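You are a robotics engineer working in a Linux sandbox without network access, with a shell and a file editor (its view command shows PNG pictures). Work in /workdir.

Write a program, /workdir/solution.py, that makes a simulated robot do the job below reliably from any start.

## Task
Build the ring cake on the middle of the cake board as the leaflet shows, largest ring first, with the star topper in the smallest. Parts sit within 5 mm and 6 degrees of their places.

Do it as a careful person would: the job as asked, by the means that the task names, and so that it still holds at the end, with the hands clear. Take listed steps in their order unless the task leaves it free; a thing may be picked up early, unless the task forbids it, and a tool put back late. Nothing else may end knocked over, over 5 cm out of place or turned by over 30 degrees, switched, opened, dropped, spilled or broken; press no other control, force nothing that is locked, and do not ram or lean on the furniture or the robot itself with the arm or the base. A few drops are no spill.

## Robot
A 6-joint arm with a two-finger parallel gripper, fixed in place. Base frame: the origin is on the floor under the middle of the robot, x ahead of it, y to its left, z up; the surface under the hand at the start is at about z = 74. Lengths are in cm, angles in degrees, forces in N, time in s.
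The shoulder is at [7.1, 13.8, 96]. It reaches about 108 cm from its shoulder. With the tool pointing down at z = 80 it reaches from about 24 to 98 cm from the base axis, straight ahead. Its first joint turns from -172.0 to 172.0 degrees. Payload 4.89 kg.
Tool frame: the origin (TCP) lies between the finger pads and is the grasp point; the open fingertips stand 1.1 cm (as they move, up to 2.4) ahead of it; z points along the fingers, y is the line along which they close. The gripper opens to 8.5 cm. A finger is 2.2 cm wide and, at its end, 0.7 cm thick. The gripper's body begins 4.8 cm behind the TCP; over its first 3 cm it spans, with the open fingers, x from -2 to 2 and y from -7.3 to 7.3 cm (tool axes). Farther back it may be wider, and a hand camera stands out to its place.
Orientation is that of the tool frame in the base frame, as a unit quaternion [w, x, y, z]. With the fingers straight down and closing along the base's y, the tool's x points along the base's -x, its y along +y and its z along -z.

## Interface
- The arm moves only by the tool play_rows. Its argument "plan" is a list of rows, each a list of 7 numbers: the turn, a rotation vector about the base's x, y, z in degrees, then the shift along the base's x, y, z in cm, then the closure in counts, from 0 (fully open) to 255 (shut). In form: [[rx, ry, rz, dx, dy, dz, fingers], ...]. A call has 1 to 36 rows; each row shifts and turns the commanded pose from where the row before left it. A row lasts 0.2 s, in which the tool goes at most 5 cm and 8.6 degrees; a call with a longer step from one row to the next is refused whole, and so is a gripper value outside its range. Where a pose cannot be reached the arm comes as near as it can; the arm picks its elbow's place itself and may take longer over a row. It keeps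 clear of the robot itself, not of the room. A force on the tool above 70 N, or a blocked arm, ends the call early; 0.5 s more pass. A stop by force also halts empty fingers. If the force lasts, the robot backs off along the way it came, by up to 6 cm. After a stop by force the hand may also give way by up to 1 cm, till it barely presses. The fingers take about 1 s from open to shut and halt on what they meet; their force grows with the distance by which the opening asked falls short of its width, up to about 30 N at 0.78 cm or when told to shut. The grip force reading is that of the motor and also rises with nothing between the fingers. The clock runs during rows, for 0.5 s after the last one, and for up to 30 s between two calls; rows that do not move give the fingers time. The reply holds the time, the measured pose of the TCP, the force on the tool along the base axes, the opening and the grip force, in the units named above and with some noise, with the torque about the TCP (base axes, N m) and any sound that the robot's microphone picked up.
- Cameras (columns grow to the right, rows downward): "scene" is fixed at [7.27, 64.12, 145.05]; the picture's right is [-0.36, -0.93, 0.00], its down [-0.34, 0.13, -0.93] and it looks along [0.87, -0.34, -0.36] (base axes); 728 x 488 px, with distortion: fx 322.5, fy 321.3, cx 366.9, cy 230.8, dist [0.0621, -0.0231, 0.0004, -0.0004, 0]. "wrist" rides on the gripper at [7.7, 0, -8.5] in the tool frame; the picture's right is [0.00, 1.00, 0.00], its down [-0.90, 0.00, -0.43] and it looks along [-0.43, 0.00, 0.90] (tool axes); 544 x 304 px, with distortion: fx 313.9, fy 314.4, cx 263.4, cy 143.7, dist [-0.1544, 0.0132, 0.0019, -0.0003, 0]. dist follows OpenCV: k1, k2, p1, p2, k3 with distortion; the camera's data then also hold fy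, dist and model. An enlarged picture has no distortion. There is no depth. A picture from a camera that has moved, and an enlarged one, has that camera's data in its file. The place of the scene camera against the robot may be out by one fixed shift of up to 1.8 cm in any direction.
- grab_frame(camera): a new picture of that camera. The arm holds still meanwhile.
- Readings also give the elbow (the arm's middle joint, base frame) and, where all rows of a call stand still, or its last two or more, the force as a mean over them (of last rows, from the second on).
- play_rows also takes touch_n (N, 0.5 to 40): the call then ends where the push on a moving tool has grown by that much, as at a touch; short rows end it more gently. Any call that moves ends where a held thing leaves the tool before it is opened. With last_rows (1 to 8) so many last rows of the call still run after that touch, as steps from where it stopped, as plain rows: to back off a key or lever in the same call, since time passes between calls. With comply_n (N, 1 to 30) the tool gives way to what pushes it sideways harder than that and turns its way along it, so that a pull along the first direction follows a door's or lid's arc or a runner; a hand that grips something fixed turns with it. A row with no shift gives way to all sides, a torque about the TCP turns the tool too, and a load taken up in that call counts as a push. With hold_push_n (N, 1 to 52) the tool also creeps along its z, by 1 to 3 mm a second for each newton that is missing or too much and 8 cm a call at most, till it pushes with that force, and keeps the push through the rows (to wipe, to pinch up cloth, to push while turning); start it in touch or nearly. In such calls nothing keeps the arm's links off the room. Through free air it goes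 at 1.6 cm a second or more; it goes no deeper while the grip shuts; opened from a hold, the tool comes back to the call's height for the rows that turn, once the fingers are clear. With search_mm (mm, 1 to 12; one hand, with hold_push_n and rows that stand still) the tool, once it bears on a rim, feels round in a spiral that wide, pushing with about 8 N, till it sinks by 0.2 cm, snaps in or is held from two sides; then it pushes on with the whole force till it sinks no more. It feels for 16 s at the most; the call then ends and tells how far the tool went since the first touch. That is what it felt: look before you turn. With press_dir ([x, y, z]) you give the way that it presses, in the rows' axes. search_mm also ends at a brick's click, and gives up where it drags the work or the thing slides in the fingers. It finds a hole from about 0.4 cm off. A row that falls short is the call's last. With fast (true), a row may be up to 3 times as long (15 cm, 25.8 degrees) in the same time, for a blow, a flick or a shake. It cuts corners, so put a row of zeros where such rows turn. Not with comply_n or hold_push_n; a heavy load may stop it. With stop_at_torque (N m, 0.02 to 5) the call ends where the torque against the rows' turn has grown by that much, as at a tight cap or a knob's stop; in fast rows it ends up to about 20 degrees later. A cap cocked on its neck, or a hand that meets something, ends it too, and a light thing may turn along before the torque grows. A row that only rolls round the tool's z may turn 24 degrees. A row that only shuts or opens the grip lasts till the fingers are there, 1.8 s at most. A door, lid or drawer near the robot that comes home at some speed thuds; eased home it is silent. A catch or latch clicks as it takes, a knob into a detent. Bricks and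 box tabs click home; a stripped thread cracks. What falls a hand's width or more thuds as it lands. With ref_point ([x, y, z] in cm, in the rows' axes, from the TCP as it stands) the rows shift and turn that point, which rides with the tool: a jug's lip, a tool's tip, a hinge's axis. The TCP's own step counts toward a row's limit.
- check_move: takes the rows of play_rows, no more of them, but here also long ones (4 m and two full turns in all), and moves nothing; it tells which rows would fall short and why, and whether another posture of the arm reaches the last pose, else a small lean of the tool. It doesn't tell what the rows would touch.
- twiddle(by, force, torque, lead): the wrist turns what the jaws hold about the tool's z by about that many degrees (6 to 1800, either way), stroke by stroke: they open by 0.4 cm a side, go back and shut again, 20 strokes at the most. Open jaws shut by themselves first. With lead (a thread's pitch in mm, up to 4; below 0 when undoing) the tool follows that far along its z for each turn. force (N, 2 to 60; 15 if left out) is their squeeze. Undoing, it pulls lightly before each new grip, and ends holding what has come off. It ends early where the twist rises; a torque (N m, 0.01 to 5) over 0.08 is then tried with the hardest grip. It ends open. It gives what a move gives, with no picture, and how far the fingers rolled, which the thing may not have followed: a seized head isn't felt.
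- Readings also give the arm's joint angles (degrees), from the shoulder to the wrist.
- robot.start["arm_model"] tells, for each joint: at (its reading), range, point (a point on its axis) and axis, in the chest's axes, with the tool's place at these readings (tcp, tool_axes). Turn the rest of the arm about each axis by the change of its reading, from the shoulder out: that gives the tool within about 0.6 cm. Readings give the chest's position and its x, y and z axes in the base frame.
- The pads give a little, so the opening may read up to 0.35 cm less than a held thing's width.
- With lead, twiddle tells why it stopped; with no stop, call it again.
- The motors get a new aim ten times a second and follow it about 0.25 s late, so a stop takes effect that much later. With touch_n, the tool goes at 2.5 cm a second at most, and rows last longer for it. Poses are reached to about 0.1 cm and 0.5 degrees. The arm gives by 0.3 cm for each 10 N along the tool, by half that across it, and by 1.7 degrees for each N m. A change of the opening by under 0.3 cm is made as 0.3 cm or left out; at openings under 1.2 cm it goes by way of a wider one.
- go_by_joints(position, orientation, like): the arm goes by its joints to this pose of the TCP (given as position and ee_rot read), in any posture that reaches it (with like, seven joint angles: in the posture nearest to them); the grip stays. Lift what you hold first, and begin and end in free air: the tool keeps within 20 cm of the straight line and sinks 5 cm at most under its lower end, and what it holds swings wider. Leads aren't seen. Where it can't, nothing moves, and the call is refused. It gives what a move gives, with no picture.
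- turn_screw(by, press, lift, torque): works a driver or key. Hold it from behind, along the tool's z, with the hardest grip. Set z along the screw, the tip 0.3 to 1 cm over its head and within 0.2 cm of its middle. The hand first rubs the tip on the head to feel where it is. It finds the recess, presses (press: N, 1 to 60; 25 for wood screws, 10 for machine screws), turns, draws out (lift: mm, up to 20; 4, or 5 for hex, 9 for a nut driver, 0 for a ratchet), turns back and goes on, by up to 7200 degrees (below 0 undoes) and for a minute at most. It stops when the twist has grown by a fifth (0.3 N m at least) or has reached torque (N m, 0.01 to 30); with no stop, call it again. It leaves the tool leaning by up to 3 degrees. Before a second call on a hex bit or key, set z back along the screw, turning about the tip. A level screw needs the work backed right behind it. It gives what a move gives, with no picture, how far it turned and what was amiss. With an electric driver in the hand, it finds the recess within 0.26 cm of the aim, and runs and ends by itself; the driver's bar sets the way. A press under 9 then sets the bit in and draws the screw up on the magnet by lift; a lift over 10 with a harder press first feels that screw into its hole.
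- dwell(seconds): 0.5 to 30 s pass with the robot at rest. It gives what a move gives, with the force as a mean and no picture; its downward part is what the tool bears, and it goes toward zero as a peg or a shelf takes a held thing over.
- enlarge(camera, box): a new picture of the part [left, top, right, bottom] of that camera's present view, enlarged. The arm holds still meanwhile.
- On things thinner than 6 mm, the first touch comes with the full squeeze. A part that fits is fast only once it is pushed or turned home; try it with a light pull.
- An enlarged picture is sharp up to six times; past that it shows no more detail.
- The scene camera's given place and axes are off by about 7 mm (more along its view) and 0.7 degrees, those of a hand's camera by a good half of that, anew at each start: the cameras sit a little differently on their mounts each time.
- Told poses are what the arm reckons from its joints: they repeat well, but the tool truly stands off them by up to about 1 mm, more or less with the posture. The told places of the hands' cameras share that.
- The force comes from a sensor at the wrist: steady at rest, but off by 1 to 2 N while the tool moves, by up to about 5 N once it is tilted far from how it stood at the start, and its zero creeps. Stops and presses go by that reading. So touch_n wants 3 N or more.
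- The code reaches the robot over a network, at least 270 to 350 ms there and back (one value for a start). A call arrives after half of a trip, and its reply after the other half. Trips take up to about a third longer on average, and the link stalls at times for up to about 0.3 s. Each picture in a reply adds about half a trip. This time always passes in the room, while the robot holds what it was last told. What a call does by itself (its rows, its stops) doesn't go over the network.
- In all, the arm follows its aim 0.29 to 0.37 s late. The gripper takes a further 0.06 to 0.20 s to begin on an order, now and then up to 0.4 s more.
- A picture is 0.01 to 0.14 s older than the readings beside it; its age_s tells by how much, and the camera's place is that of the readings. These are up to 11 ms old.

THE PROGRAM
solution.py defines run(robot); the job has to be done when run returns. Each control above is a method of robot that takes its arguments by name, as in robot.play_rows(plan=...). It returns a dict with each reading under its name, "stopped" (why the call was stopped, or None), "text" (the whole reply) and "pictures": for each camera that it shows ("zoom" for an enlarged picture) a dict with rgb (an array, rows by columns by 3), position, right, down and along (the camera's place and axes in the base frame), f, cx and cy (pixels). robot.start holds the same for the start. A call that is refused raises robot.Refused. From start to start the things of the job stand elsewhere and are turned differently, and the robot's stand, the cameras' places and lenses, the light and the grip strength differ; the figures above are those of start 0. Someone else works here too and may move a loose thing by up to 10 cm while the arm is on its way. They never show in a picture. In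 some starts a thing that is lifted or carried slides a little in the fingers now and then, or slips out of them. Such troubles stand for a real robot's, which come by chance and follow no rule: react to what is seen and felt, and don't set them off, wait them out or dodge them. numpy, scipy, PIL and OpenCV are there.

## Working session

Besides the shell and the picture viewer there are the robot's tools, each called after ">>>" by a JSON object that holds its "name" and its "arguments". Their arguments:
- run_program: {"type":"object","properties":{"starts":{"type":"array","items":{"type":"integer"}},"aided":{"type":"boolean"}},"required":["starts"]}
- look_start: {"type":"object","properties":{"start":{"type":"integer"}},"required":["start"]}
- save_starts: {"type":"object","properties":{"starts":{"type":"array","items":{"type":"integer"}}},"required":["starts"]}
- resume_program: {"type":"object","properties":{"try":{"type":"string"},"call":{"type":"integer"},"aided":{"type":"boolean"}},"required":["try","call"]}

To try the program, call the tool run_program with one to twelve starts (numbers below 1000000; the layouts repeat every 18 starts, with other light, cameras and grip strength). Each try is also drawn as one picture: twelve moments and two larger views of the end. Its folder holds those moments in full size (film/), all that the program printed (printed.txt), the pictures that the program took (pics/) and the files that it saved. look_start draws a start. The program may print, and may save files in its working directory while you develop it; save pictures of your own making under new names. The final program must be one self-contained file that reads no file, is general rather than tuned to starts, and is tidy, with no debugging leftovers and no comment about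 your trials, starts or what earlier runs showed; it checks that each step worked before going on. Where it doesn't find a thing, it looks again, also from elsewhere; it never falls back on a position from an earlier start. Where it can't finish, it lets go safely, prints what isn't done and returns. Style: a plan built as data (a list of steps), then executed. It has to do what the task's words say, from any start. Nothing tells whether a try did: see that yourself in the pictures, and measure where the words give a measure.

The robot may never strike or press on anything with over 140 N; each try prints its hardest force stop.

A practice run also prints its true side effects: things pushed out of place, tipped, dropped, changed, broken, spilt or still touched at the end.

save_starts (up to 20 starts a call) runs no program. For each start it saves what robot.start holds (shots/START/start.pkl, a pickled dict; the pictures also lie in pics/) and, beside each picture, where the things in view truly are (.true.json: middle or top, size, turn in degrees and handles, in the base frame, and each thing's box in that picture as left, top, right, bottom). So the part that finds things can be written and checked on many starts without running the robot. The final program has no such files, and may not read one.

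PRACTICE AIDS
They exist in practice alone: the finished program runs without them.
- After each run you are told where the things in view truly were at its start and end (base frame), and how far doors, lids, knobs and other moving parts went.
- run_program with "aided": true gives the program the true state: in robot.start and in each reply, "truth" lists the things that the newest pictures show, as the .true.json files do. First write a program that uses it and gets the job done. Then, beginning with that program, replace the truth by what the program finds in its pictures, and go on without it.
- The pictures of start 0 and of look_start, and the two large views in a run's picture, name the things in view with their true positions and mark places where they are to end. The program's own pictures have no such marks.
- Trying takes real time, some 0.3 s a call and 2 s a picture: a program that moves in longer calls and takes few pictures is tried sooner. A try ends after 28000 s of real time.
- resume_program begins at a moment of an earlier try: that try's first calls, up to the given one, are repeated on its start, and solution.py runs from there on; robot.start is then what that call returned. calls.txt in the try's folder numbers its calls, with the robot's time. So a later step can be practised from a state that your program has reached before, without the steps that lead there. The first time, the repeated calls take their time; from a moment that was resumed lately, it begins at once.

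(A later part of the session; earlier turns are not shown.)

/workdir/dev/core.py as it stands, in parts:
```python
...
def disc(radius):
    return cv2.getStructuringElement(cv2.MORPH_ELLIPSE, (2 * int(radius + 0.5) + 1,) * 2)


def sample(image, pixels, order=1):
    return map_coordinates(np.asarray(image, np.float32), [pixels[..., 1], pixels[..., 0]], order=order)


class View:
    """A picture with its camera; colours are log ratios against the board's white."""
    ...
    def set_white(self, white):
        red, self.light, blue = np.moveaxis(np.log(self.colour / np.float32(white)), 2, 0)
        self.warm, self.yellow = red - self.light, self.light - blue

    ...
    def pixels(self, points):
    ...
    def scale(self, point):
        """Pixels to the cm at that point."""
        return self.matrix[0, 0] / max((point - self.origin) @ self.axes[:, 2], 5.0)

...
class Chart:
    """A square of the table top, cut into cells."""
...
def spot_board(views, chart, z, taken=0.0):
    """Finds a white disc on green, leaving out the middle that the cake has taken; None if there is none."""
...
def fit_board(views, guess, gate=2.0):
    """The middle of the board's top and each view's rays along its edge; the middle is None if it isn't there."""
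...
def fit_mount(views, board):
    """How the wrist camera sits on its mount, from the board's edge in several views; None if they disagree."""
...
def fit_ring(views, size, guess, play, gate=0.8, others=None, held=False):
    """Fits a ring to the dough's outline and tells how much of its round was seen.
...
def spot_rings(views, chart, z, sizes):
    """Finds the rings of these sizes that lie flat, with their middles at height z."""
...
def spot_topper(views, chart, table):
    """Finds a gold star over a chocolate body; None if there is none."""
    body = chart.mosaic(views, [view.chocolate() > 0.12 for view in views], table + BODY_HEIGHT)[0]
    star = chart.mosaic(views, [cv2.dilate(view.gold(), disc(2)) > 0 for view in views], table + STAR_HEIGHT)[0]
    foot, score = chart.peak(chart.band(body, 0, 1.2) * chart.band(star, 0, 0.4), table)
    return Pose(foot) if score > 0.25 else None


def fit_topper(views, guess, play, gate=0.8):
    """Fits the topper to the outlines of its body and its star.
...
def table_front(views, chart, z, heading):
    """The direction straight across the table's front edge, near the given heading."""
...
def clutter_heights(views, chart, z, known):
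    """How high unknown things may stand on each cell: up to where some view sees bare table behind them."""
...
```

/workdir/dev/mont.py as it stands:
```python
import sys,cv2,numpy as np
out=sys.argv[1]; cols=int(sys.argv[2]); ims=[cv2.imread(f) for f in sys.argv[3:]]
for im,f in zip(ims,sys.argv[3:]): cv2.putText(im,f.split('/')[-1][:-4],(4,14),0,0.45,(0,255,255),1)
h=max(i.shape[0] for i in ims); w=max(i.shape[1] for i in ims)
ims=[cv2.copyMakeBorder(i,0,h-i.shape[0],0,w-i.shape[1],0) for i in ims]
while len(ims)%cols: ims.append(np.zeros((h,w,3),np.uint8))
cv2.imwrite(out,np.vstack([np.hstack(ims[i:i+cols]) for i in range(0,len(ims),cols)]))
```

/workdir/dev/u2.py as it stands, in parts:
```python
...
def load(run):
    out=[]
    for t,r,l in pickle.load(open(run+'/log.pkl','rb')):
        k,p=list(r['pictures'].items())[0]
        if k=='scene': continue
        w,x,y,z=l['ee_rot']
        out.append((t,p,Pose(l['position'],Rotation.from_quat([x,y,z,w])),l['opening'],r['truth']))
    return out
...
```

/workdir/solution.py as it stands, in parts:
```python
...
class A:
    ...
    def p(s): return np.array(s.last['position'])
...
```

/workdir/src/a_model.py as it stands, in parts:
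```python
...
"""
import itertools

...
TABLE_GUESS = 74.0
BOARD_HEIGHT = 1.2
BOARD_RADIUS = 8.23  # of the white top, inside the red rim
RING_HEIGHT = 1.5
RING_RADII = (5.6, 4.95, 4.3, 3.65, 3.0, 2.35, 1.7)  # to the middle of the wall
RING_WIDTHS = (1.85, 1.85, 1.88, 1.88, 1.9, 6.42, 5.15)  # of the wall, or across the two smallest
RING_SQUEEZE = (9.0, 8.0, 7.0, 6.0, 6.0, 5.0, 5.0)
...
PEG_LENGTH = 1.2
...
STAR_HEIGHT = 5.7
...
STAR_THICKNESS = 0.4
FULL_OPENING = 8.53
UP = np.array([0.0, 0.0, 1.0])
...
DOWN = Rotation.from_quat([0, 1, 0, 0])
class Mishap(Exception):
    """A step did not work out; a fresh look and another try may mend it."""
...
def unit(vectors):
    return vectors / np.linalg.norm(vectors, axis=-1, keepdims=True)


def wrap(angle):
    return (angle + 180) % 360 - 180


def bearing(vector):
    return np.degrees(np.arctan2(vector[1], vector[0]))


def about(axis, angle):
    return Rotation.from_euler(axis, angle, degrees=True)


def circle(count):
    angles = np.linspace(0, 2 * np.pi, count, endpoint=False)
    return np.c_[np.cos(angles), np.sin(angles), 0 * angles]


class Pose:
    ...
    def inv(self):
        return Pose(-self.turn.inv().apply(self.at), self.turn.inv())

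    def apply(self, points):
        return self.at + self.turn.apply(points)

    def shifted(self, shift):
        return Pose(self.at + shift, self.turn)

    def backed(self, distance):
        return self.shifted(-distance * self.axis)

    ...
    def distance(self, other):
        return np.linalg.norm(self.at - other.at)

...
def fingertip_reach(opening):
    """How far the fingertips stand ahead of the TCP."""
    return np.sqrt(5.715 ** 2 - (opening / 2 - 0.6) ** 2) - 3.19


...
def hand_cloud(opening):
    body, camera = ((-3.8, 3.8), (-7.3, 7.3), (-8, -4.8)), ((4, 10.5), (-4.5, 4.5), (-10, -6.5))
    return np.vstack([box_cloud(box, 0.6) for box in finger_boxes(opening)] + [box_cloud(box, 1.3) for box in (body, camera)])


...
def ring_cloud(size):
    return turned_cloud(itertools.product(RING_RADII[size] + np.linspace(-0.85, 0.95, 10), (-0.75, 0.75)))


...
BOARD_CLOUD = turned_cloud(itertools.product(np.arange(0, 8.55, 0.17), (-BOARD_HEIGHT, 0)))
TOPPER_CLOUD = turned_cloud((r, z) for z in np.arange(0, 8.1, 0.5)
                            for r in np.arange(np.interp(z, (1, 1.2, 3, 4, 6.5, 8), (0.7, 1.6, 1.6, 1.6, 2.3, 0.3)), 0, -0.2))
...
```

```bash
cd /workdir; cat > src/c_arm.py <<'E'

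# ---------------------------------------------------------------- the arm

class Arm:
    """Moves the tool and the fingers, and keeps the latest readings."""

    def __init__(self, robot):
        self.robot = robot
        self.shoulder = np.add(robot.start["chest position"], robot.start["arm_model"]["point"][0])
        self.asked = FULL_OPENING
        self.read(robot.start)

    def read(self, reply):
        self.pose = Pose(reply["position"], Rotation.from_quat(np.roll(reply["ee_rot"], -1)))
        self.opening, self.squeeze = reply["opening"], reply["grasp_force"]

    def slack(self, pose):
        """How much reach the arm has to spare at this pose."""
        wrist = pose.backed(24.2).at - self.shoulder
        ahead = np.sqrt(max(wrist[:2] @ wrist[:2] - 13.4 ** 2, 0)) - 10
        return 82 - np.hypot(ahead, wrist[2])

    def within_reach(self, pose):
        inward = unit((self.shoulder - pose.at) * (1, 1, 0))
        for _ in range(100):
            if self.slack(pose) > 0.7:
                break
            pose = pose.shifted(0.5 * inward)
        return pose

    def swing(self, pose):
        """How far the hand is turned from the way that the arm points."""
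        return wrap(pose.yaw - bearing(pose.at - self.shoulder))

    def between(self, start, goal, pace, turning=7.0):
        """Poses in even steps from start to goal; the hand never turns through the wrist's stop."""
        yaws = np.array([bearing(pose.at - self.shoulder) + self.swing(pose) for pose in (start, goal)])
        leans = [about("z", -yaw) * pose.turn for yaw, pose in zip(yaws, (start, goal))]
        spin, bend = yaws[1] - yaws[0], (leans[1] * leans[0].inv()).as_rotvec()
        count = int(max(start.distance(goal) / pace, (abs(spin) + np.degrees(np.linalg.norm(bend))) / turning)) + 1
        return [Pose(start.at + part * (goal.at - start.at), about("z", yaws[0] + part * spin) * Rotation.from_rotvec(part * bend) * leans[0])
                for part in np.linspace(0, 1, count + 1)]

    def row(self, turn=(0, 0, 0), shift=(0, 0, 0)):
        return [float(value) for value in (*turn, *shift, np.clip(255 * (1 - self.asked / FULL_OPENING), 0, 255))]

    def play(self, rows, **guard):
        """Plays the rows; tells whether a touch ended them."""
        for first in range(0, len(rows), 36):
            reply = self.robot.play_rows(plan=rows[first:first + 36], **guard)
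            self.read(reply)
            if reply["stopped"]:
                if guard and "as much as was asked" in reply["stopped"]:
                    return True
                raise Mishap(reply["stopped"])
        return False

    def follow(self, path, pace=3.0, **guard):
        """Goes through the poses, resting a moment at sharp corners."""
        rows, last, way = [], self.pose, np.zeros(3)
        for goal in path:
            if last.distance(goal) > 0.02:
                before, way = way, unit(goal.at - last.at)
                rows += [self.row()] * int(before.any() and before @ way < 0.7)
            steps = self.between(last, goal, pace)
            for a, b in zip(steps, steps[1:]):
                turn = (b.turn * a.turn.inv()).as_rotvec(degrees=True)
                rows.append(self.row(turn.round(4), b.at - a.at))
            last = goal
        return self.play(rows, **guard)

    def shift(self, shift, pace=1.0):
        self.follow([self.pose.shifted(shift)], pace)

    def feel(self, shift, pace=0.12):
        """Moves slowly until something is touched; tells whether it was."""
        return self.follow([self.pose.shifted(shift)], pace, touch_n=3.0)

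    def set_opening(self, *openings):
        rows = []
        for self.asked in openings:
            rows += [self.row()] * 2
        self.play(rows)

    def pinch(self, width, force, stiffness):
        """Closes in small steps until a soft thing of about that width is held with about that force."""
        for _ in range(4):
            aim = width - force / stiffness
            self.set_opening(*[aim + 0.36 * step for step in (4, 3, 2, 1) if aim + 0.36 * step < max(self.opening - 0.3, aim + 0.8)], aim)
            if 0.8 * force < self.squeeze < 1.7 * force:
                return
            width = aim + self.squeeze / stiffness if self.squeeze > 1 else width - 0.2
        if self.squeeze < 0.5 * force:
            raise Mishap("the fingers found nothing to hold")

    def holds(self):
        return self.squeeze > 1.2 and self.opening > 0.2

E
cat > src/d_job.py <<'E'

# ---------------------------------------------------------------- the job

HOVER = 3.0
TIP_GAP = 0.17  # between the fingertips and what a ring rests on
TOPPER = "topper"

# Viewpoints: cm ahead of and left of the board's middle, cm above it, and the hand's turn.
MOUNT_VIEWS = ((-5, 0, 15, 0), (0, 0, 23, 80), (0, 0, 23, -80), (-18, -16, 30, 0), (-18, 16, 30, 0))
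SURVEY_VIEWS = ((-22, 26, 31, 0), (-5, 26, 31, 0), (-5, 0, 31, 0), (-5, -26, 31, 0), (-22, -26, 31, 0), (-22, 0, 31, 0))
SEARCH_BEARINGS = (0, -30, -60, -90, 30, 60, 90)


def thing_cloud(name):
    return TOPPER_CLOUD if name == TOPPER else ring_cloud(name)


def ring_holds(size):
    """Ways to hold a ring, as tool poses in its frame: by its wall, or across it if the jaws span it."""
    width = RING_WIDTHS[size]
    sides = (0,) if width > 3 else (-RING_RADII[size], RING_RADII[size])
    for yaw, side, lean in itertools.product(range(0, 360, 15), sides, (0, -10, 10, -20, 20)):
        height = TIP_GAP - RING_HEIGHT / 2 + 1.1 * abs(np.sin(np.radians(lean)))
        yield Pose(turn=about("z", yaw)) * Pose((0, side, height), DOWN * about("y", lean)).backed(fingertip_reach(width))


def topper_holds():
    """Ways to hold the topper by the faces of its star."""
    for yaw, lean in itertools.product((0, 180), (0, -15, 15, -30, 30)):
        yield Pose((STAR_HEIGHT - 1.1) * UP, about("z", yaw) * DOWN * about("y", lean)).backed(fingertip_reach(STAR_THICKNESS))


class Baker:
    """Keeps what is known of the table, and carries out the steps of the plan."""

    def __init__(self, robot):
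        self.robot, self.arm = robot, Arm(robot)
        self.mount, self.white, self.stiffness = np.zeros(6), (1.0, 1.0, 0.91), None
        self.board = self.heading = self.chart = self.clutter = None
        self.things = {}  # poses of the rings, by size, and of the topper
        self.built = 0  # rings that sit in their places
        self.held = None  # name and pose in the tool's frame
        self.taken_at = None
        self.failed_grasps = []

    # ------------------------------------------------------------ looking

    @property
    def table(self):
        return TABLE_GUESS if self.board is None else self.board[2] - BOARD_HEIGHT

    def seat(self, size):
        return self.board + (size + 0.5) * RING_HEIGHT * UP

    def look(self, near=None, half=4.0):
        """A picture from the wrist camera, enlarged round a point if one is given."""
        picture = self.robot.grab_frame(camera="wrist")["pictures"]["wrist"]
        view = View(picture, self.arm.pose, self.arm.opening, self.mount, self.white)
        if near is None:
            return view
        size = np.array(view.clear.shape[::-1])
        span = np.minimum(half * view.scale(near), size / 2)
        middle = np.clip(view.pixels(near), span, size - span)
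        picture = self.robot.enlarge(camera="wrist", box=[int(edge) for edge in (*(middle - span), *(middle + span))])["pictures"]["zoom"]
        return View(picture, self.arm.pose, self.arm.opening, self.mount, self.white)

    def tour(self, viewpoints):
        views = []
        for ahead, left, above, turn in viewpoints:
            self.travel(Pose(self.board, about("z", self.heading)) * Pose((ahead, left, above), about("z", turn) * DOWN), exact=False)
            views.append(self.look())
        return views

    def views_round(self, point, above, beyond, turns=(70, -70), zoom=None):
        """Pictures of a point from several sides, with the hand that far above and beyond it."""
        facing = bearing(point - self.arm.shoulder)
        views = []
        for turn in sorted(turns, reverse=bool(self.arm.swing(self.arm.pose) > 0)):
            self.travel(Pose(point, about("z", facing + turn)) * Pose((beyond, 0, above), DOWN), exact=False)
            views.append(self.look(point, zoom) if zoom else self.look())
        return views

    def locate_board(self, views, reach=14):
        """Brings the board's place up to date; tells whether it was seen."""
        taken = 6.8 if self.built or self.held or self.things else 0.0
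        middle = fit_board(views, self.board)[0]
        if middle is None:
            rough = spot_board(views, Chart(self.board, reach + 11), self.board[2], taken)
            middle = None if rough is None else fit_board(views, rough)[0]
        if middle is None:
            return False
        if np.linalg.norm(middle - self.board) > 0.4:
            for size in range(self.built):
                self.things[size] = self.things[size].shifted(middle - self.board)
        self.board = middle
        return True

    def measure_ring(self, size, views, guess, gate=0.8):
        """The ring's pose, level on the table, the board or the cake unless it is seen to lean; None if it isn't there."""
        others = {name: pose for name, pose in self.things.items() if name not in (size, TOPPER)}
        fits = []
        rest = min((self.table + RING_HEIGHT / 2, self.seat(self.built)[2]), key=lambda z: abs(z - guess.at[2]))
        for start, play, bonus in ((Pose((*guess.at[:2], rest)), (1, 1, 0.03, 0.3, 0.3), 0.12), (guess, (1, 1, 0.7, 10, 10), 0)):
            ring, seen = fit_ring(views, size, start, play, gate, others)
            fits.append((seen + bonus, seen, ring))
        _, seen, ring = max(fits, key=lambda fit: fit[0])
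        return ring if seen >= 0.5 else None

    def measure_topper(self, guess, play):
        views = self.views_round(guess.apply(4 * UP), 10, 0, (40, -40), zoom=4.5)
        topper, body, star = max((fit_topper(views, guess * Pose(turn=about("z", yaw)), play, 1.2) for yaw in range(0, 180, 45)),
                                 key=lambda fit: fit[1] + fit[2])
        if body < 0.4 or star < 0.5:
            self.things.pop(TOPPER, None)
            raise Mishap("the topper is not where it was")
        self.things[TOPPER] = topper
        return topper

    # ------------------------------------------------------------ moving about

    def ground(self, margins, without=None):
        """Heights of all that stands on the table, widened by each of the margins."""
        heights = self.clutter.copy()
        clouds = [pose.apply(thing_cloud(name)) for name, pose in self.things.items() if name != without]
        points = np.vstack(clouds + [self.board + BOARD_CLOUD])
        np.maximum.at(heights, self.chart.cells(points), points[:, 2])
        return [cv2.dilate(heights, disc(margin / self.chart.pitch)) for margin in margins]

    def travel(self, goal, exact=True):
        """Goes over all that is in the way: low with a load, and high with an empty hand."""
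        arm = self.arm
        goal = goal if exact else arm.within_reach(goal)
        path = arm.between(arm.pose, goal, 2.0 if self.held else 4.0)
        cloud = hand_cloud(arm.opening)
        if self.held:
            cloud = np.vstack([cloud, self.held[1].apply(thing_cloud(self.held[0])[::3])])
            lowest = min(arm.pose.at[2], goal.at[2])
        else:
            far = np.linalg.norm((goal.at - arm.pose.at)[:2]) > 5
            lowest = max(arm.pose.at[2], goal.at[2], self.table + 12.5 * far)
        needed = np.full(len(path), lowest)
        if self.clutter is not None:
            ground, = self.ground([1.6])
            for index, pose in enumerate(path):
                points = pose.apply(cloud)
                height = pose.at[2] + (ground[self.chart.cells(points)] - points[:, 2]).max() + (1.8 if self.held and self.held[0] == TOPPER else 1.2)
                needed[max(index - 1, 0):index + 2] = np.maximum(needed[max(index - 1, 0):index + 2], height)
        heights = np.minimum(np.maximum.accumulate(needed), np.maximum.accumulate(needed[::-1])[::-1])
        path = [arm.within_reach(Pose((*pose.at[:2], z), pose.turn)) for pose, z in zip(path, heights)]
        if not exact and self.clutter is not None:
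            points = goal.apply(cloud)
            goal = goal.shifted(max(0, (ground[self.chart.cells(points)] - points[:, 2]).max() + 1.2) * UP)
        arm.follow(path + [arm.within_reach(goal)], 2.0 if self.held else 4.2)

    def choose(self, options, opening, without, extra=lambda tool: 0.0):
        """The tool pose that has the most room round it and suits the arm best."""
        cloud, grounds = hand_cloud(opening), self.ground((0.25, 0.5, 0.75, 1.0, 1.5), without)

        def cost(tool):
            swing, slack = abs(self.arm.swing(tool)), min(self.arm.slack(tool), self.arm.slack(tool.backed(HOVER)))
            if swing > 135 or slack < 0.8:
                return np.inf
            points = tool.apply(cloud)
            cells = self.chart.cells(points)
            room = sum((points[:, 2] > ground[cells] - 0.05).all() for ground in grounds)
            return (swing / 100) ** 2 + tool.tilt / 5 + max(0, 3 - slack) / 2 - room + extra(tool) if room else np.inf

        best = min(options, key=cost)
        if cost(best) == np.inf:
            raise Mishap("there is no room or reach for the hand")
        return best

    def choose_grasp(self, name, holds, opening):
        def tried(tool):
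            return sum(2.0 for other in self.failed_grasps if tool.distance(other) < 2 and (tool.turn * other.turn.inv()).magnitude() < 0.5)

        thing = self.things[name]
        return thing.inv() * self.choose([thing * hold for hold in holds], opening, name, tried)

    def choose_seating(self, seats):
        """The tool pose that puts the held thing into one of these seats."""
        name, in_hand = self.held
        yaw = self.arm.pose.yaw
        return self.choose([seat * in_hand.inv() for seat in seats], self.arm.opening + 1.0, name, lambda tool: abs(wrap(tool.yaw - yaw)) / 120)

    def reach_in(self, grasp):
        """Lowers the open fingers round a thing."""
        if self.arm.feel(grasp.at - self.arm.pose.at, 0.2) and self.arm.pose.distance(grasp) > 0.25:
            self.failed_grasps.append(grasp)
            raise Mishap("a finger touched something on its way down")

    def lift(self, name, in_hand, height):
        self.held, self.taken_at = (name, in_hand), self.arm.pose
        del self.things[name]
        self.arm.shift(height * UP, 0.6)
        self.check_hold()

    def check_hold(self):
        if not self.arm.holds():
            raise Mishap("it slipped out of the fingers")

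    def centre_over(self, point):
        """Shifts the held thing's middle over the point; tells how high above it that is."""
        for _ in range(2):
            miss = (point - (self.arm.pose * self.held[1]).at) * (1, 1, 0)
            if np.linalg.norm(miss) > 0.07:
                self.arm.shift(miss)
        self.check_hold()
        return (self.arm.pose * self.held[1]).at[2] - point[2]

    def lower(self, depth):
        """Lowers the held thing till it rests, expected at that depth; tells how much too early it did."""
        expected = self.arm.pose.at[2] - depth
        for _ in range(2):
            self.arm.feel((expected - 0.6 - self.arm.pose.at[2]) * UP, 0.1)
            if self.arm.pose.at[2] < expected + 0.35:
                break
        return self.arm.pose.at[2] - expected

    def release(self):
        name, in_hand = self.held
        self.things[name], self.held = self.arm.pose * in_hand, None
        self.arm.set_opening(min(self.arm.opening + (2.5 if name == TOPPER else 1.0), FULL_OPENING))
        self.arm.shift(-(5.0 if name == TOPPER else HOVER) * self.arm.pose.axis)
        self.arm.set_opening(FULL_OPENING if name == TOPPER else self.arm.asked)

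    def let_go(self):
        """Puts back what is still held, and lifts the open hand clear."""
        if self.held and self.arm.holds():
            self.travel(self.taken_at.shifted(2 * UP))
            self.lower(self.arm.pose.at[2] - self.taken_at.at[2])
            self.release()
        self.held = None
        if self.arm.squeeze > 1.2:
            self.arm.set_opening(min(self.arm.opening + 1.0, FULL_OPENING))
        self.arm.shift(-2.0 * self.arm.pose.axis)
        self.travel(Pose((*self.arm.pose.at[:2], self.board[2] + 31 if self.board is not None else TABLE_GUESS + 32), self.arm.pose.turn), exact=False)
        self.arm.set_opening(FULL_OPENING)

    # ------------------------------------------------------------ the steps

    def board_sightings(self):
        """Rough places of the board: from the scene camera, then from a sweep with the wrist camera."""
        z, shoulder = TABLE_GUESS + BOARD_HEIGHT, self.arm.shoulder
        chart = Chart(shoulder, 110, 0.5)
        yield spot_board([View(self.robot.start["pictures"]["scene"])], chart, z)
        for angle, radius in itertools.product(SEARCH_BEARINGS, (45, 68)):
            self.travel(Pose((*shoulder[:2], z), about("z", angle)) * Pose((radius, 0, 34), DOWN), exact=False)
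            yield spot_board([self.look()], chart, z)
            yield spot_board([View(self.robot.grab_frame(camera="scene")["pictures"]["scene"])], chart, z)

    def find_board(self):
        for rough in self.board_sightings():
            if rough is None:
                continue
            self.board, self.heading = rough, bearing(rough - self.arm.shoulder)
            view, = self.tour([(-6, 0, 31, 0)])
            middle = spot_board([view], Chart(rough, 25), rough[2])
            if middle is not None:
                around = view.pixels(middle + 10 * circle(90))
                around = around[sample(view.clear, around, 0) > 0]
                self.white = np.median([sample(plane, around) for plane in np.moveaxis(view.colour, 2, 0)], axis=1) * WHITE_OVER_TABLE
                view.set_white(self.white)
                self.board = middle
                if self.locate_board([view]):
                    return
        self.board = None
        raise Mishap("no cake board is to be seen")

    def calibrate(self):
        """Feels the board's height and the grip's strength, and works out how the wrist camera sits."""
        arm, tip = self.arm, fingertip_reach(0.0)
        if not self.locate_board(self.tour([(-4, 0, 20, 0)])):
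            self.find_board()
        touched = self.board
        arm.set_opening(0.0)
        self.stiffness = 1.2 * np.clip(arm.squeeze, 12, 45)
        self.travel(Pose(self.board + (tip + 2.5) * UP, arm.pose.turn))
        heights = []
        for depth in (5.0, 1.0):
            if not arm.feel(-depth * UP, depth / 30):
                raise Mishap("the board was not felt")
            heights.append(arm.pose.at[2] - tip)
            arm.shift(0.5 * UP)
        self.board = np.r_[self.board[:2], heights[-1] + 0.04]
        arm.shift(3 * UP)
        arm.set_opening(FULL_OPENING)
        views = self.tour(MOUNT_VIEWS)
        mount = fit_mount(views, self.board)
        if mount is None or not self.locate_board(views) or np.linalg.norm((self.board - touched)[:2]) > 4:
            raise Mishap("the board was not seen to stay in place")
        self.mount = mount

    def survey(self):
        """Finds the board, the loose rings, the topper and all that is in the way."""
        views = self.tour(SURVEY_VIEWS)
        if not self.locate_board(views, 25):
            raise Mishap("the cake board is not to be seen")
        self.chart = chart = Chart(self.board, 56)
        self.heading = table_front(views, chart, self.table, bearing(self.board - self.arm.shoulder))
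        self.things = {size: self.things[size] for size in range(self.built)}
        for size, guess in spot_rings(views, chart, self.table + RING_HEIGHT / 2, range(self.built, len(RING_RADII))).items():
            ring = self.measure_ring(size, views, guess)
            if ring:
                self.things[size] = ring
        topper = spot_topper(views, chart, self.table)
        if topper:
            self.things[TOPPER] = topper
        known = [pose.apply(thing_cloud(name)) for name, pose in self.things.items()]
        self.clutter = clutter_heights(views, chart, self.table, known + [self.board + BOARD_CLOUD])

    def inspect_ring(self, size, guess):
        """Measures a ring on the cake against the board."""
        self.arm.set_opening(FULL_OPENING)
        views = self.views_round(self.seat(size), 7.5, 3.5)
        self.locate_board(views)
        ring = self.measure_ring(size, views, guess)
        if ring is None:
            self.things.pop(size, None)
            raise Mishap("the ring is not to be seen")
        self.things[size] = ring

    def take_ring(self, size):
        arm, width = self.arm, RING_WIDTHS[size]
        opening = min(width + (1.3 if size == 4 else 1.7), FULL_OPENING)
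        on_cake = np.linalg.norm(self.things[size].at - self.seat(size)) < 1.5
        hold = self.choose_grasp(size, ring_holds(size), opening)
        arm.set_opening(opening)
        self.travel((self.things[size] * hold).backed(HOVER))
        for lowered in (False, True):
            if lowered:
                self.reach_in(self.things[size] * hold)
            if not on_cake:
                ring = self.measure_ring(size, [self.look()], self.things[size])
                if ring is None or ring.distance(self.things[size]) > (0.35 if lowered else 0.8):
                    raise Mishap("the ring is not where it was")
                self.things[size] = ring
        arm.pinch(width, RING_SQUEEZE[size], self.stiffness)
        in_hand = arm.pose.inv() * self.things[size]
        in_hand.at[1] = hold.inv().at[1]
        self.lift(size, in_hand, 1.0 if on_cake else 2.5)
        if not on_cake:
            others = {name: pose for name, pose in self.things.items() if name != TOPPER}
            ring, seen = fit_ring([self.look()], size, arm.pose * in_hand, (0.3, 0.3, 0.2, 3, 3), others=others, held=True)
            if seen >= 0.5:
                self.held = size, arm.pose.inv() * ring
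        return on_cake

    def stack_ring(self, size):
        if size not in self.things:
            self.inspect_ring(size, Pose(self.seat(size)))
        for tolerance in (0.22, 0.22, 0.27, 0.32, 0.4):
            ring = self.things[size]
            if np.linalg.norm(ring.at - self.seat(size)) < tolerance and ring.tilt < 3:
                self.built = size + 1
                return
            if not self.take_ring(size):
                for _ in range(3):
                    seat = self.seat(size)
                    self.travel(self.choose_seating([Pose(seat, about("z", yaw)) for yaw in range(0, 360, 15)]).shifted(1.3 * UP))
                    if not self.locate_board([self.look()]):
                        raise Mishap("the board is not where it was")
                    if np.linalg.norm(seat - self.seat(size)) < 1:
                        break
            self.lower(self.centre_over(self.seat(size)))
            self.release()
            self.inspect_ring(size, self.things[size])
        raise Mishap("the ring does not stay in its place")

    def measure_held_topper(self):
        guess = self.arm.pose * self.held[1]
        topper, body, _ = fit_topper([self.look(guess.apply(2.5 * UP), 3.2)], guess, (0.6, 0.1, 0.6, 0.7, 2.5, 0.7), 1.0)
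        if body >= 0.4:
            self.held = TOPPER, self.arm.pose.inv() * topper

    def take_topper(self):
        arm = self.arm
        hold = self.choose_grasp(TOPPER, topper_holds(), 3.5)
        grasp = self.things[TOPPER] * hold
        self.travel(grasp.backed(5.0))
        view = self.look(self.things[TOPPER].apply(3 * UP))
        topper, body, star = fit_topper([view], self.things[TOPPER], (0.5, 0.5, 0.03, 0.3, 0.3, 3))
        if body < 0.4 or star < 0.4 or topper.distance(self.things[TOPPER]) > 0.5:
            raise Mishap("the topper is not where it was")
        arm.set_opening(3.5)
        self.reach_in(grasp)
        arm.set_opening(2.0, 1.3, 0.0)
        self.check_hold()
        in_hand = arm.pose.inv() * self.things[TOPPER]
        self.lift(TOPPER, in_hand.shifted((0, -in_hand.apply(STAR_HEIGHT * UP)[1], 0)), 2.0)
        self.measure_held_topper()

    def set_topper(self):
        last = len(RING_RADII) - 1
        if TOPPER not in self.things:
            raise Mishap("the topper is not to be seen")
        self.arm.set_opening(FULL_OPENING)
        self.measure_topper(self.things[TOPPER], (1, 1, 0.03, 0.3, 0.3, 60))
        for tolerance in (0.3, 0.35, 0.4):
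            self.take_topper()
            seat = np.r_[self.things[last].at[:2], self.seat(last)[2] + RING_HEIGHT / 2 - PEG_LENGTH]
            seating = self.choose_seating([Pose(seat, about("z", self.heading + side)) for side in (-90, 90)])
            self.travel(seating.shifted((PEG_LENGTH + 1.8) * UP))
            for _ in range(4):
                self.measure_held_topper()
                if self.lower(self.centre_over(seat)) < 0.5:
                    break
                self.arm.shift(1.5 * UP)
            else:
                raise Mishap("the peg does not go into the ring")
            self.release()
            topper = self.measure_topper(self.things[TOPPER], (1, 1, 0.3, 5, 5, 60))
            if np.linalg.norm((topper.at - self.board)[:2]) < tolerance + 0.1 and abs(topper.at[2] - seat[2]) < 0.4 and topper.tilt < 4.5:
                return
        raise Mishap("the topper does not stand straight in the ring")

    def withdraw(self):
        self.travel(Pose(self.board, about("z", self.heading)) * Pose((-22, 0, 31), DOWN), exact=False)

    def look_afresh(self):
        self.let_go()
        if self.clutter is not None:
            self.survey()


PLAN = [
    ("find the cake board", Baker.find_board, ()),
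    ("feel the board and calibrate the camera", Baker.calibrate, ()),
    ("find the rings and the topper", Baker.survey, ()),
    *[(f"stack ring {size + 1}", Baker.stack_ring, (size,)) for size in range(len(RING_RADII))],
    ("set the star topper", Baker.set_topper, ()),
    ("take the hand away", Baker.withdraw, ()),
]
TRIES = 6


def attempt(baker, step, arguments):
    """Tries a step, looking afresh after each mishap; tells what stopped it, or None if it is done."""
    trouble = None
    for _ in range(TRIES):
        try:
            if trouble:
                baker.look_afresh()
            step(baker, *arguments)
            return None
        except (Mishap, baker.robot.Refused) as mishap:
            trouble = mishap
    return trouble


def run(robot):
    baker = Baker(robot)
    for index, (name, step, arguments) in enumerate(PLAN):
        trouble = attempt(baker, step, arguments)
        if trouble:
            with contextlib.suppress(Mishap, robot.Refused):
                baker.let_go()
            print(f"Could not {name}: {trouble}. Not done: {'; '.join(entry[0] for entry in PLAN[index:])}.")
            return
    print("The ring cake is built.")
E
sed -i 's/^import itertools/import contextlib\nimport itertools/; s/^BOARD_HEIGHT = 1.2/WHITE_OVER_TABLE = (2.43, 2.01, 2.19)  # red, green and blue of the board against the green table\nBOARD_HEIGHT = 1.2/' src/a_model.py
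cat > dev/tail.py <<'E'


# ======== development wrapper ========
import pickle, time, traceback
np.set_printoptions(precision=2, suppress=True, linewidth=200)
Pose.__repr__ = lambda p: 'P(%s y%.0f t%.1f)' % (p.at, wrap(p.yaw), p.tilt)
View.__repr__ = lambda v: 'V'
_DS = [13.2, 11.9, 10.6, 9.3, 8.0, 6.7, 5.4]
class _Rec:
    def __init__(s, robot):
        s.r = robot; s.start = robot.start; s.Refused = robot.Refused; s.calls = []; s.truth = {}; s.clock = 0; s.lines = []; s.depth = 0; s.brief = []
    def __getattr__(s, name):
        def call(**k):
            r = getattr(s.r, name)(**k); s.calls.append((name, k, r)); s.clock = r.get('clock', s.clock)
            if r.get('stopped') and 'as much as' not in r['stopped'] or r.get('heard') or any('out of reach' in key for key in r): _log('!! %s %s %s' % (r.get('stopped'), r.get('heard'), [key for key in r if 'reach' in key]))
            for t in r.get('truth') or []:
                key = int(np.argmin([abs(d - max(t['size'])) for d in _DS])) if t['name'] == 'almond ring' else t['name']
                old = s.truth.get(key)
                if old is None or np.linalg.norm(np.subtract(old['centre'], t['centre'])) > 0.05 or old['tilt'] != t['tilt']:
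                    if old: _log('   truth %s %s yaw %s tilt %s' % (key, t['centre'], t['yaw'], t['tilt']))
                s.truth[key] = t
            return r
        return call
_R = None
def _log(text):
    _R.lines.append('%3d %5.0f %s%s' % (len(_R.calls), _R.clock, '  ' * _R.depth, text))
def _trace(owner, name, before=False, extra=lambda a: ''):
    f = getattr(owner, name) if owner else globals()[name]
    def g(*a, **k):
        args = [x for x in a[bool(owner):] if isinstance(x, (int, float, str, Pose))]
        if before: _log('> %s %s' % (name, args))
        _R.depth += before
        try: r = f(*a, **k)
        except Mishap as e:
            if not hasattr(e, 'seen'): e.seen = 1; _log('MISHAP in %s: %s' % (name, e)); _R.brief.append('%s%s@%d:%s' % (name, args[:1] if args and not isinstance(args[0], Pose) else '', len(_R.calls), str(e)[:40]))
            raise
        finally: _R.depth -= before
        if not before or r is not None or extra(a): _log('%s %s -> %s %s' % (name, args, r, extra(a)))
        return r
    setattr(owner, name, g) if owner else globals().__setitem__(name, g)
for _n in 'find_board stack_ring set_topper take_ring take_topper inspect_ring let_go release measure_topper reach_in lift'.split(): _trace(Baker, _n, True)
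_trace(Baker, 'calibrate', True, lambda a: '%s %s k=%s' % (a[0].board, a[0].mount, a[0].stiffness))
_trace(Baker, 'survey', True, lambda a: '%s %.1f %s' % (a[0].board, a[0].heading, a[0].things))
_trace(Baker, 'locate_board', False, lambda a: a[0].board)
_trace(Baker, 'measure_held_topper', False, lambda a: a[0].held)
for _n in 'choose lower centre_over'.split(): _trace(Baker, _n)
_trace(Arm, 'pinch', False, lambda a: (a[0].opening, a[0].squeeze))
for _n in 'fit_ring fit_topper'.split(): _trace(None, _n)
_run = run
def run(robot):
    global _R
    _R = _Rec(robot); t0 = time.time()
    try: _run(_R)
    except Exception:
        _log(traceback.format_exc()); print(traceback.format_exc()[-700:])
    print('takes', sum('> take_' in l for l in _R.lines), _R.brief, '%.0fs' % (time.time() - t0))
    if not getattr(robot, 'replay', False):
        open('log.txt', 'w').write('\n'.join(_R.lines) + '\n'); pickle.dump((robot.start, _R.calls), open('calls.pkl', 'wb'))
E
cat > dev/build.sh <<'E'
#!/bin/sh
cd /workdir
cat src/a_model.py src/b_vision.py src/c_arm.py src/d_job.py > dev/core.py
if [ "$1" = final ]; then cp dev/core.py solution.py; else cat dev/core.py dev/tail.py $1 > solution.py; fi
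python -m py_compile solution.py && wc -l solution.py
E
chmod +x dev/build.sh; dev/build.sh
```

```text
1145 solution.py
```

>>> {"name": "run_program", "arguments": {"starts": [14], "aided": true}}

```text
start 14: the program ran to its end; ended at 83 s after 37 calls; force stops 0; side effects: none; picture: runs/009_start14/film.png
truly, at the start (base frame, cm): cake board middle [71.1, -7.4, 74.6], turned -84.0 degrees; almond ring middle [75.3, 11.7, 74.7], turned 3.0 degrees; almond ring middle [73.5, -26.5, 74.7], turned 31.0 degrees; almond ring middle [58.0, -25.5, 74.7], turned 62.0 degrees; almond ring middle [58.0, 8.5, 74.7], turned 93.0 degrees; almond ring middle [54.4, -11.0, 74.7], turned 125.0 degrees; almond ring middle [52.6, 17.3, 74.7], turned 176.0 degrees; almond ring middle [53.0, -1.2, 74.7], turned -173.0 degrees; star topper middle [62.8, -43.9, 78.0], turned 120.0 degrees; topper rest middle [64.5, -35.2, 74.8], turned 0.0 degrees
truly, at the end (base frame, cm): cake board middle [71.1, -7.4, 74.6], turned -84.0 degrees; almond ring middle [75.3, 11.7, 74.7], turned 3.0 degrees; almond ring middle [73.5, -26.5, 74.7], turned 31.0 degrees; almond ring middle [58.0, -25.5, 74.7], turned 62.0 degrees; almond ring middle [58.0, 8.5, 74.7], turned 93.0 degrees; almond ring middle [54.4, -11.0, 74.7], turned 125.0 degrees; almond ring middle [52.6, 17.3, 74.7], turned 176.0 degrees; almond ring middle [53.0, -1.2, 74.7], turned -173.0 degrees; star topper middle [62.8, -43.9, 78.0], turned 120.0 degrees; red tape gun middle [65.4, 35.0, 76.9], turned 0.0 degrees; leaflet middle [94.3, 0.3, 87.3], turned -90.0 degrees; brown carton back top flap middle [71.6, 57.5, 75.1], turned to 0.0 degrees (shut 90.0, open 0.0); brown carton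 back wall middle [63.0, 57.5, 75.1], turned to 178.0 degrees (shut 90.0, open 0.0)
truly, parts that move: brown carton back top flap turns from 90 (shut) to 0 (open) degrees: 0 at the start, 0 to 0 on the way, 0 at the end; brown carton back wall turns from 90 (shut) to 0 (open) degrees: 178 at the start, 178 to 178 on the way, 178 at the end
~~~~~~~~^^^^^^
  File "solution.py", line 1120, in g
    try: r = f(*a, **k)
             ~^^^^^^^^^
  File "solution.py", line 961, in take_ring
    ring = self.measure_ring(size, [self.look()], self.things[size])
                                    ~~~~~~~~~^^
  File "solution.py", line 684, in look
    picture = self.robot.grab_frame(camera="wrist")["pictures"]["wrist"]
              ~~~~~~~~~~~~~~~~~~~~~^^^^^^^^^^^^^^^^
  File "solution.py", line 1106, in call
    if old is None or np.linalg.norm(np.subtract(old['centre'], t['centre'])) > 0.05 or old['tilt'] != t['tilt']:
                                                                                        ~~~^^^^^^^^
KeyError: 'tilt'

takes 1 [] 72s
```

```bash
cd /workdir; sed -i "s/old\['tilt'\] != t\['tilt'\]/old.get('tilt') != t.get('tilt')/; s/t\['yaw'\], t\['tilt'\]))/t.get('yaw'), t.get('tilt')))/" dev/tail.py; dev/build.sh; wc -l src/*; cat runs/009_start14/log.txt | cut -c1-260 | head -30
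```

```text
1145 solution.py
  150 src/a_model.py
  379 src/b_vision.py
   98 src/c_arm.py
  460 src/d_job.py
 1087 totalcat: runs/009_start14/log.txt: No such file or directory
```

>>> {"name": "run_program", "arguments": {"starts": [14], "aided": true}}

```text
start 14: the program ran to its end; ended at 461 s after 206 calls; force stops 0; side effects: none; picture: runs/010_start14/film.png
truly, at the start (base frame, cm): cake board middle [71.1, -7.4, 74.6], turned -84.0 degrees; almond ring middle [75.3, 11.7, 74.7], turned 3.0 degrees; almond ring middle [73.5, -26.5, 74.7], turned 31.0 degrees; almond ring middle [58.0, -25.5, 74.7], turned 62.0 degrees; almond ring middle [58.0, 8.5, 74.7], turned 93.0 degrees; almond ring middle [54.4, -11.0, 74.7], turned 125.0 degrees; almond ring middle [52.6, 17.3, 74.7], turned 176.0 degrees; almond ring middle [53.0, -1.2, 74.7], turned -173.0 degrees; star topper middle [62.8, -43.9, 78.0], turned 120.0 degrees; topper rest middle [64.5, -35.2, 74.8], turned 0.0 degrees
truly, at the end (base frame, cm): cake board middle [71.3, -7.3, 74.6], turned -83.0 degrees; almond ring middle [72.5, -6.0, 75.9], turned 17.0 degrees; almond ring middle [71.2, -7.3, 77.4], turned 29.0 degrees; almond ring middle [71.4, -7.3, 78.9], turned 62.0 degrees; almond ring middle [71.4, -7.3, 80.4], turned 93.0 degrees; almond ring middle [71.4, -7.3, 81.9], turned 123.0 degrees; almond ring middle [71.4, -7.3, 83.4], turned 177.0 degrees; almond ring middle [71.4, -7.2, 84.9], turned -173.0 degrees; star topper middle [71.3, -7.2, 88.5], turned 90.0 degrees; topper rest middle [64.5, -35.2, 74.8], turned 0.0 degrees
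truly, parts that move: brown carton back top flap turns from 90 (shut) to 0 (open) degrees: 0 at the start, 0 to 0 on the way, 0 at the end; brown carton back wall turns from 90 (shut) to 0 (open) degrees: 178 at the start, 178 to 178 on the way, 178 at the end; brown carton back bottom flap turns from 90 (shut) to 0 (open) degrees: 0 at the start, 0 to 0 on the way, 0 at the end
The ring cake is built.
takes 8 [] 458s
```

```bash
cd /workdir; ls runs/010_start14; python - <<'E'
import pickle,glob
for f in glob.glob('runs/010_start14/*.txt'): print(f)
E
cut -c1-230 runs/010_start14/log.txt | head -90
```

```text
calls.txt
film
film.png
pics
printed.txt
solution.py
runs/010_start14/calls.txt
runs/010_start14/printed.txtcut: runs/010_start14/log.txt: No such file or directory
```

```bash
cd /workdir; sed -i "s/if not getattr(robot, 'replay', False):/if getattr(robot, 'replay', False) is not True:/" dev/tail.py; ls runs/010_start14/pics | head -8; cut -c1-170 runs/010_start14/calls.txt | sed -n 30,82p
```

```text
000_scene.json
000_scene.png
000_wrist.json
000_wrist.png
002_wrist.json
002_wrist.png
005_wrist.json
005_wrist.png
30 66.0 s grab_frame
31 68.7 s play_rows
32 69.0 s grab_frame
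33 72.0 s play_rows
34 72.4 s grab_frame
35 78.1 s play_rows
36 83.1 s play_rows
37 83.4 s grab_frame
38 87.9 s play_rows
39 88.2 s grab_frame
40 91.7 s play_rows
41 94.1 s play_rows
42 96.1 s play_rows
43 96.5 s grab_frame
44 100.3 s play_rows
45 100.7 s grab_frame
46 105.3 s play_rows
47 106.9 s play_rows
48 108.7 s play_rows
49 110.1 s play_rows
50 112.3 s play_rows
51 115.5 s play_rows
52 115.9 s grab_frame
53 122.1 s play_rows
54 122.5 s grab_frame
55 125.1 s play_rows
56 128.9 s play_rows
57 129.3 s grab_frame
58 133.5 s play_rows
59 133.8 s grab_frame
60 137.3 s play_rows
61 139.9 s play_rows
62 141.9 s play_rows
63 142.2 s grab_frame
64 146.3 s play_rows
65 146.6 s grab_frame
66 151.3 s play_rows
67 152.9 s play_rows
68 154.7 s play_rows
69 156.1 s play_rows
70 158.3 s play_rows
71 162.0 s play_rows
72 162.3 s grab_frame
73 168.5 s play_rows
74 168.8 s grab_frame
75 171.5 s play_rows
76 176.3 s play_rows
77 176.6 s grab_frame
78 181.1 s play_rows
79 181.4 s grab_frame
80 184.8 s play_rows
81 186.9 s play_rows
82 187.2 s grab_frame
```

View /workdir/runs/010_start14/film.png

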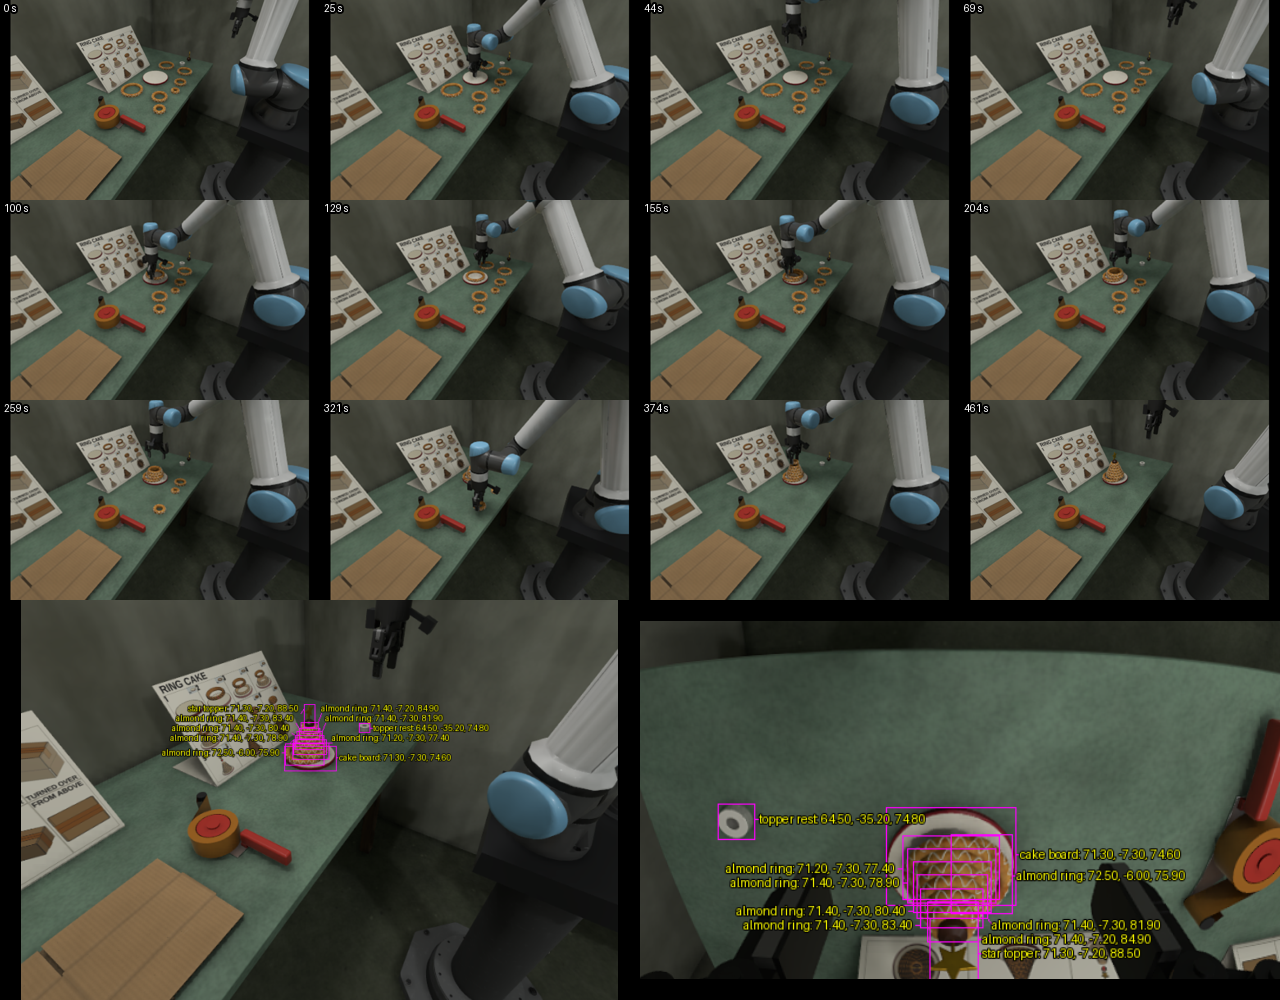

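```bash
cd /workdir; P=runs/010_start14/pics; python dev/mont.py pics/m.png 3 $P/043_wrist.png $P/045_wrist.png $P/052_wrist.png $P/054_wrist.png $P/057_wrist.png $P/059_wrist.png $P/063_wrist.png $P/065_wrist.png $P/072_wrist.png; for n in 043 045 052 054 057 059 063 065; do python -c "
import json;d=json.load(open('$P/${n}_wrist.json'));print('$n',d['position'],d['right'])"; done
```

```text
043 [38.61, -29.64, 114.6] [0.1219, 0.9926, 0.0019]
045 [41.79, -3.82, 114.63] [0.1223, 0.9925, 0.0022]
052 [66.5, 15.14, 85.08] [-0.2616, 0.9651, 0.0004]
057 [66.5, 15.12, 87.58] [-0.2614, 0.9653, 0.0017][ WARN:0@0.023] global loadsave.cpp:275 findDecoder imread_('runs/010_start14/pics/054_wrist.png'): can't open/read file: check file path/integrity
[ WARN:0@0.029] global loadsave.cpp:275 findDecoder imread_('runs/010_start14/pics/059_wrist.png'): can't open/read file: check file path/integrity
[ WARN:0@0.029] global loadsave.cpp:275 findDecoder imread_('runs/010_start14/pics/063_wrist.png'): can't open/read file: check file path/integrity
[ WARN:0@0.029] global loadsave.cpp:275 findDecoder imread_('runs/010_start14/pics/065_wrist.png'): can't open/read file: check file path/integrity
Traceback (most recent call last):
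  File "/workdir/dev/mont.py", line 4, in <module>
    h=max(i.shape[0] for i in ims); w=max(i.shape[1] for i in ims)
  File "/workdir/dev/mont.py", line 4, in <genexpr>
    h=max(i.shape[0] for i in ims); w=max(i.shape[1] for i in ims)
          ^^^^^^^
AttributeError: 'NoneType' object has no attribute 'shape'
Traceback (most recent call last):
  File "<string>", line 2, in <module>
    import json;d=json.load(open('runs/010_start14/pics/054_wrist.json'));print('054',d['position'],d['right'])
                            ~~~~^^^^^^^^^^^^^^^^^^^^^^^^^^^^^^^^^^^^^^^^
FileNotFoundError: [Errno 2] No such file or directory: 'runs/010_start14/pics/054_wrist.json'
Traceback (most recent call last):
  File "<string>", line 2, in <module>
    import json;d=json.load(open('runs/010_start14/pics/059_wrist.json'));print('059',d['position'],d['right'])
                            ~~~~^^^^^^^^^^^^^^^^^^^^^^^^^^^^^^^^^^^^^^^^
FileNotFoundError: [Errno 2] No such file or directory: 'runs/010_start14/pics/059_wrist.json'
Traceback (most recent call last):
  File "<string>", line 2, in <module>
    import json;d=json.load(open('runs/010_start14/pics/063_wrist.json'));print('063',d['position'],d['right'])
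                            ~~~~^^^^^^^^^^^^^^^^^^^^^^^^^^^^^^^^^^^^^^^^
FileNotFoundError: [Errno 2] No such file or directory: 'runs/010_start14/pics/063_wrist.json'
Traceback (most recent call last):
  File "<string>", line 2, in <module>
    import json;d=json.load(open('runs/010_start14/pics/065_wrist.json'));print('065',d['position'],d['right'])
                            ~~~~^^^^^^^^^^^^^^^^^^^^^^^^^^^^^^^^^^^^^^^^
FileNotFoundError: [Errno 2] No such file or directory: 'runs/010_start14/pics/065_wrist.json'
```

View /workdir/pics/m.png

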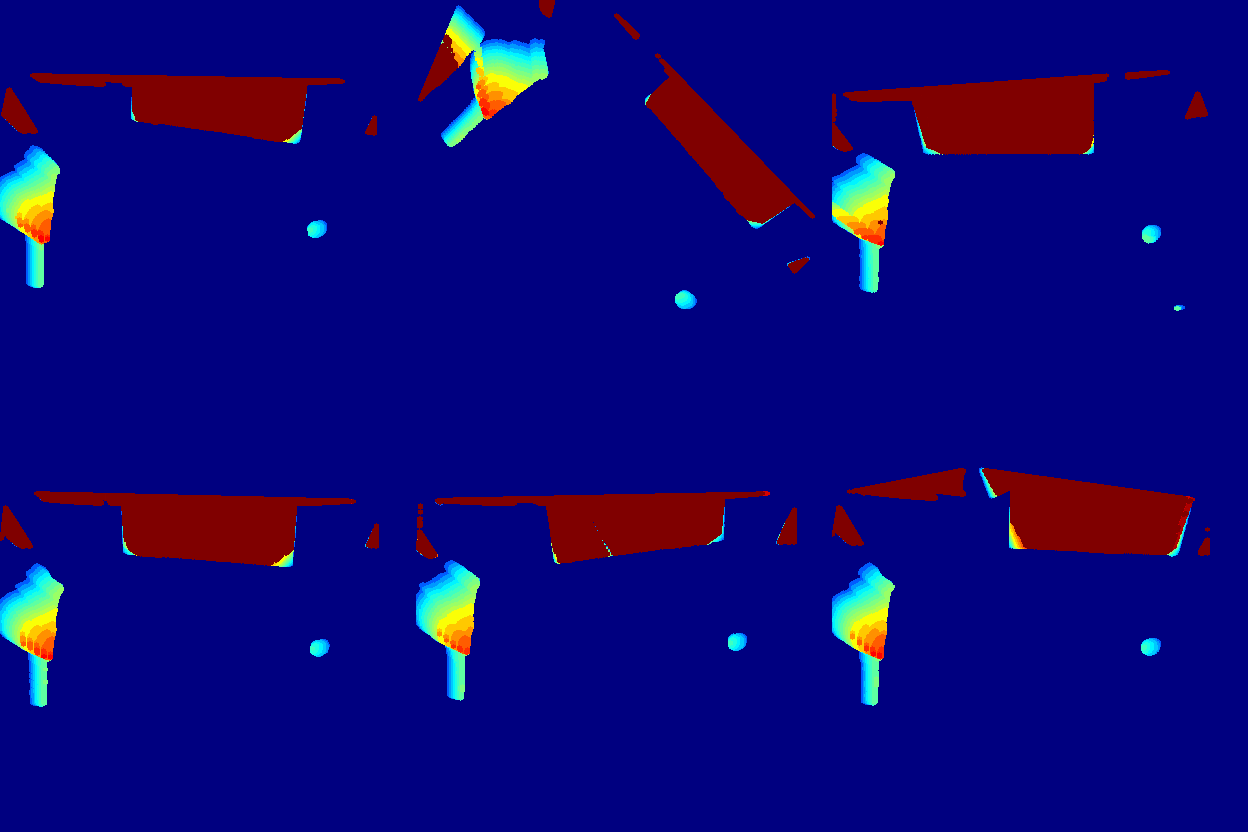

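```bash
cd /workdir; P=runs/010_start14/pics; F=$(ls $P/*_wrist.png | sed -n 18,26p); python dev/mont.py pics/m.png 3 $F; for f in $F; do python -c "
import json;d=json.load(open('${f%.png}.json'));print('$f',d['position'],d['right'])"; done; ls $P/*.png | wc -l
```

```text
runs/010_start14/pics/060_wrist.png [62.62, -4.1, 87.81] [-0.2611, 0.9652, 0.0138]
runs/010_start14/pics/069_wrist.png [69.46, -11.14, 91.87] [-0.8961, 0.4438, 0.0019]
runs/010_start14/pics/072_wrist.png [70.24, -3.3, 91.91] [0.973, 0.2311, -0.002]
runs/010_start14/pics/076_wrist.png [67.46, -19.56, 88.03] [0.2602, 0.9656, -0.0019]
runs/010_start14/pics/078_wrist.png [67.45, -19.74, 85.04] [0.2605, 0.9654, -0.0019]
runs/010_start14/pics/083_wrist.png [67.47, -19.78, 87.54] [0.2598, 0.9656, -0.001]
runs/010_start14/pics/086_wrist.png [65.14, -0.69, 89.28] [0.2612, 0.9653, 0.0096]
runs/010_start14/pics/094_wrist.png [70.35, -3.39, 93.42] [0.9727, 0.2321, 0.001]
runs/010_start14/pics/097_wrist.png [69.32, -11.18, 93.32] [-0.8956, 0.4448, 0.0002]
71
```

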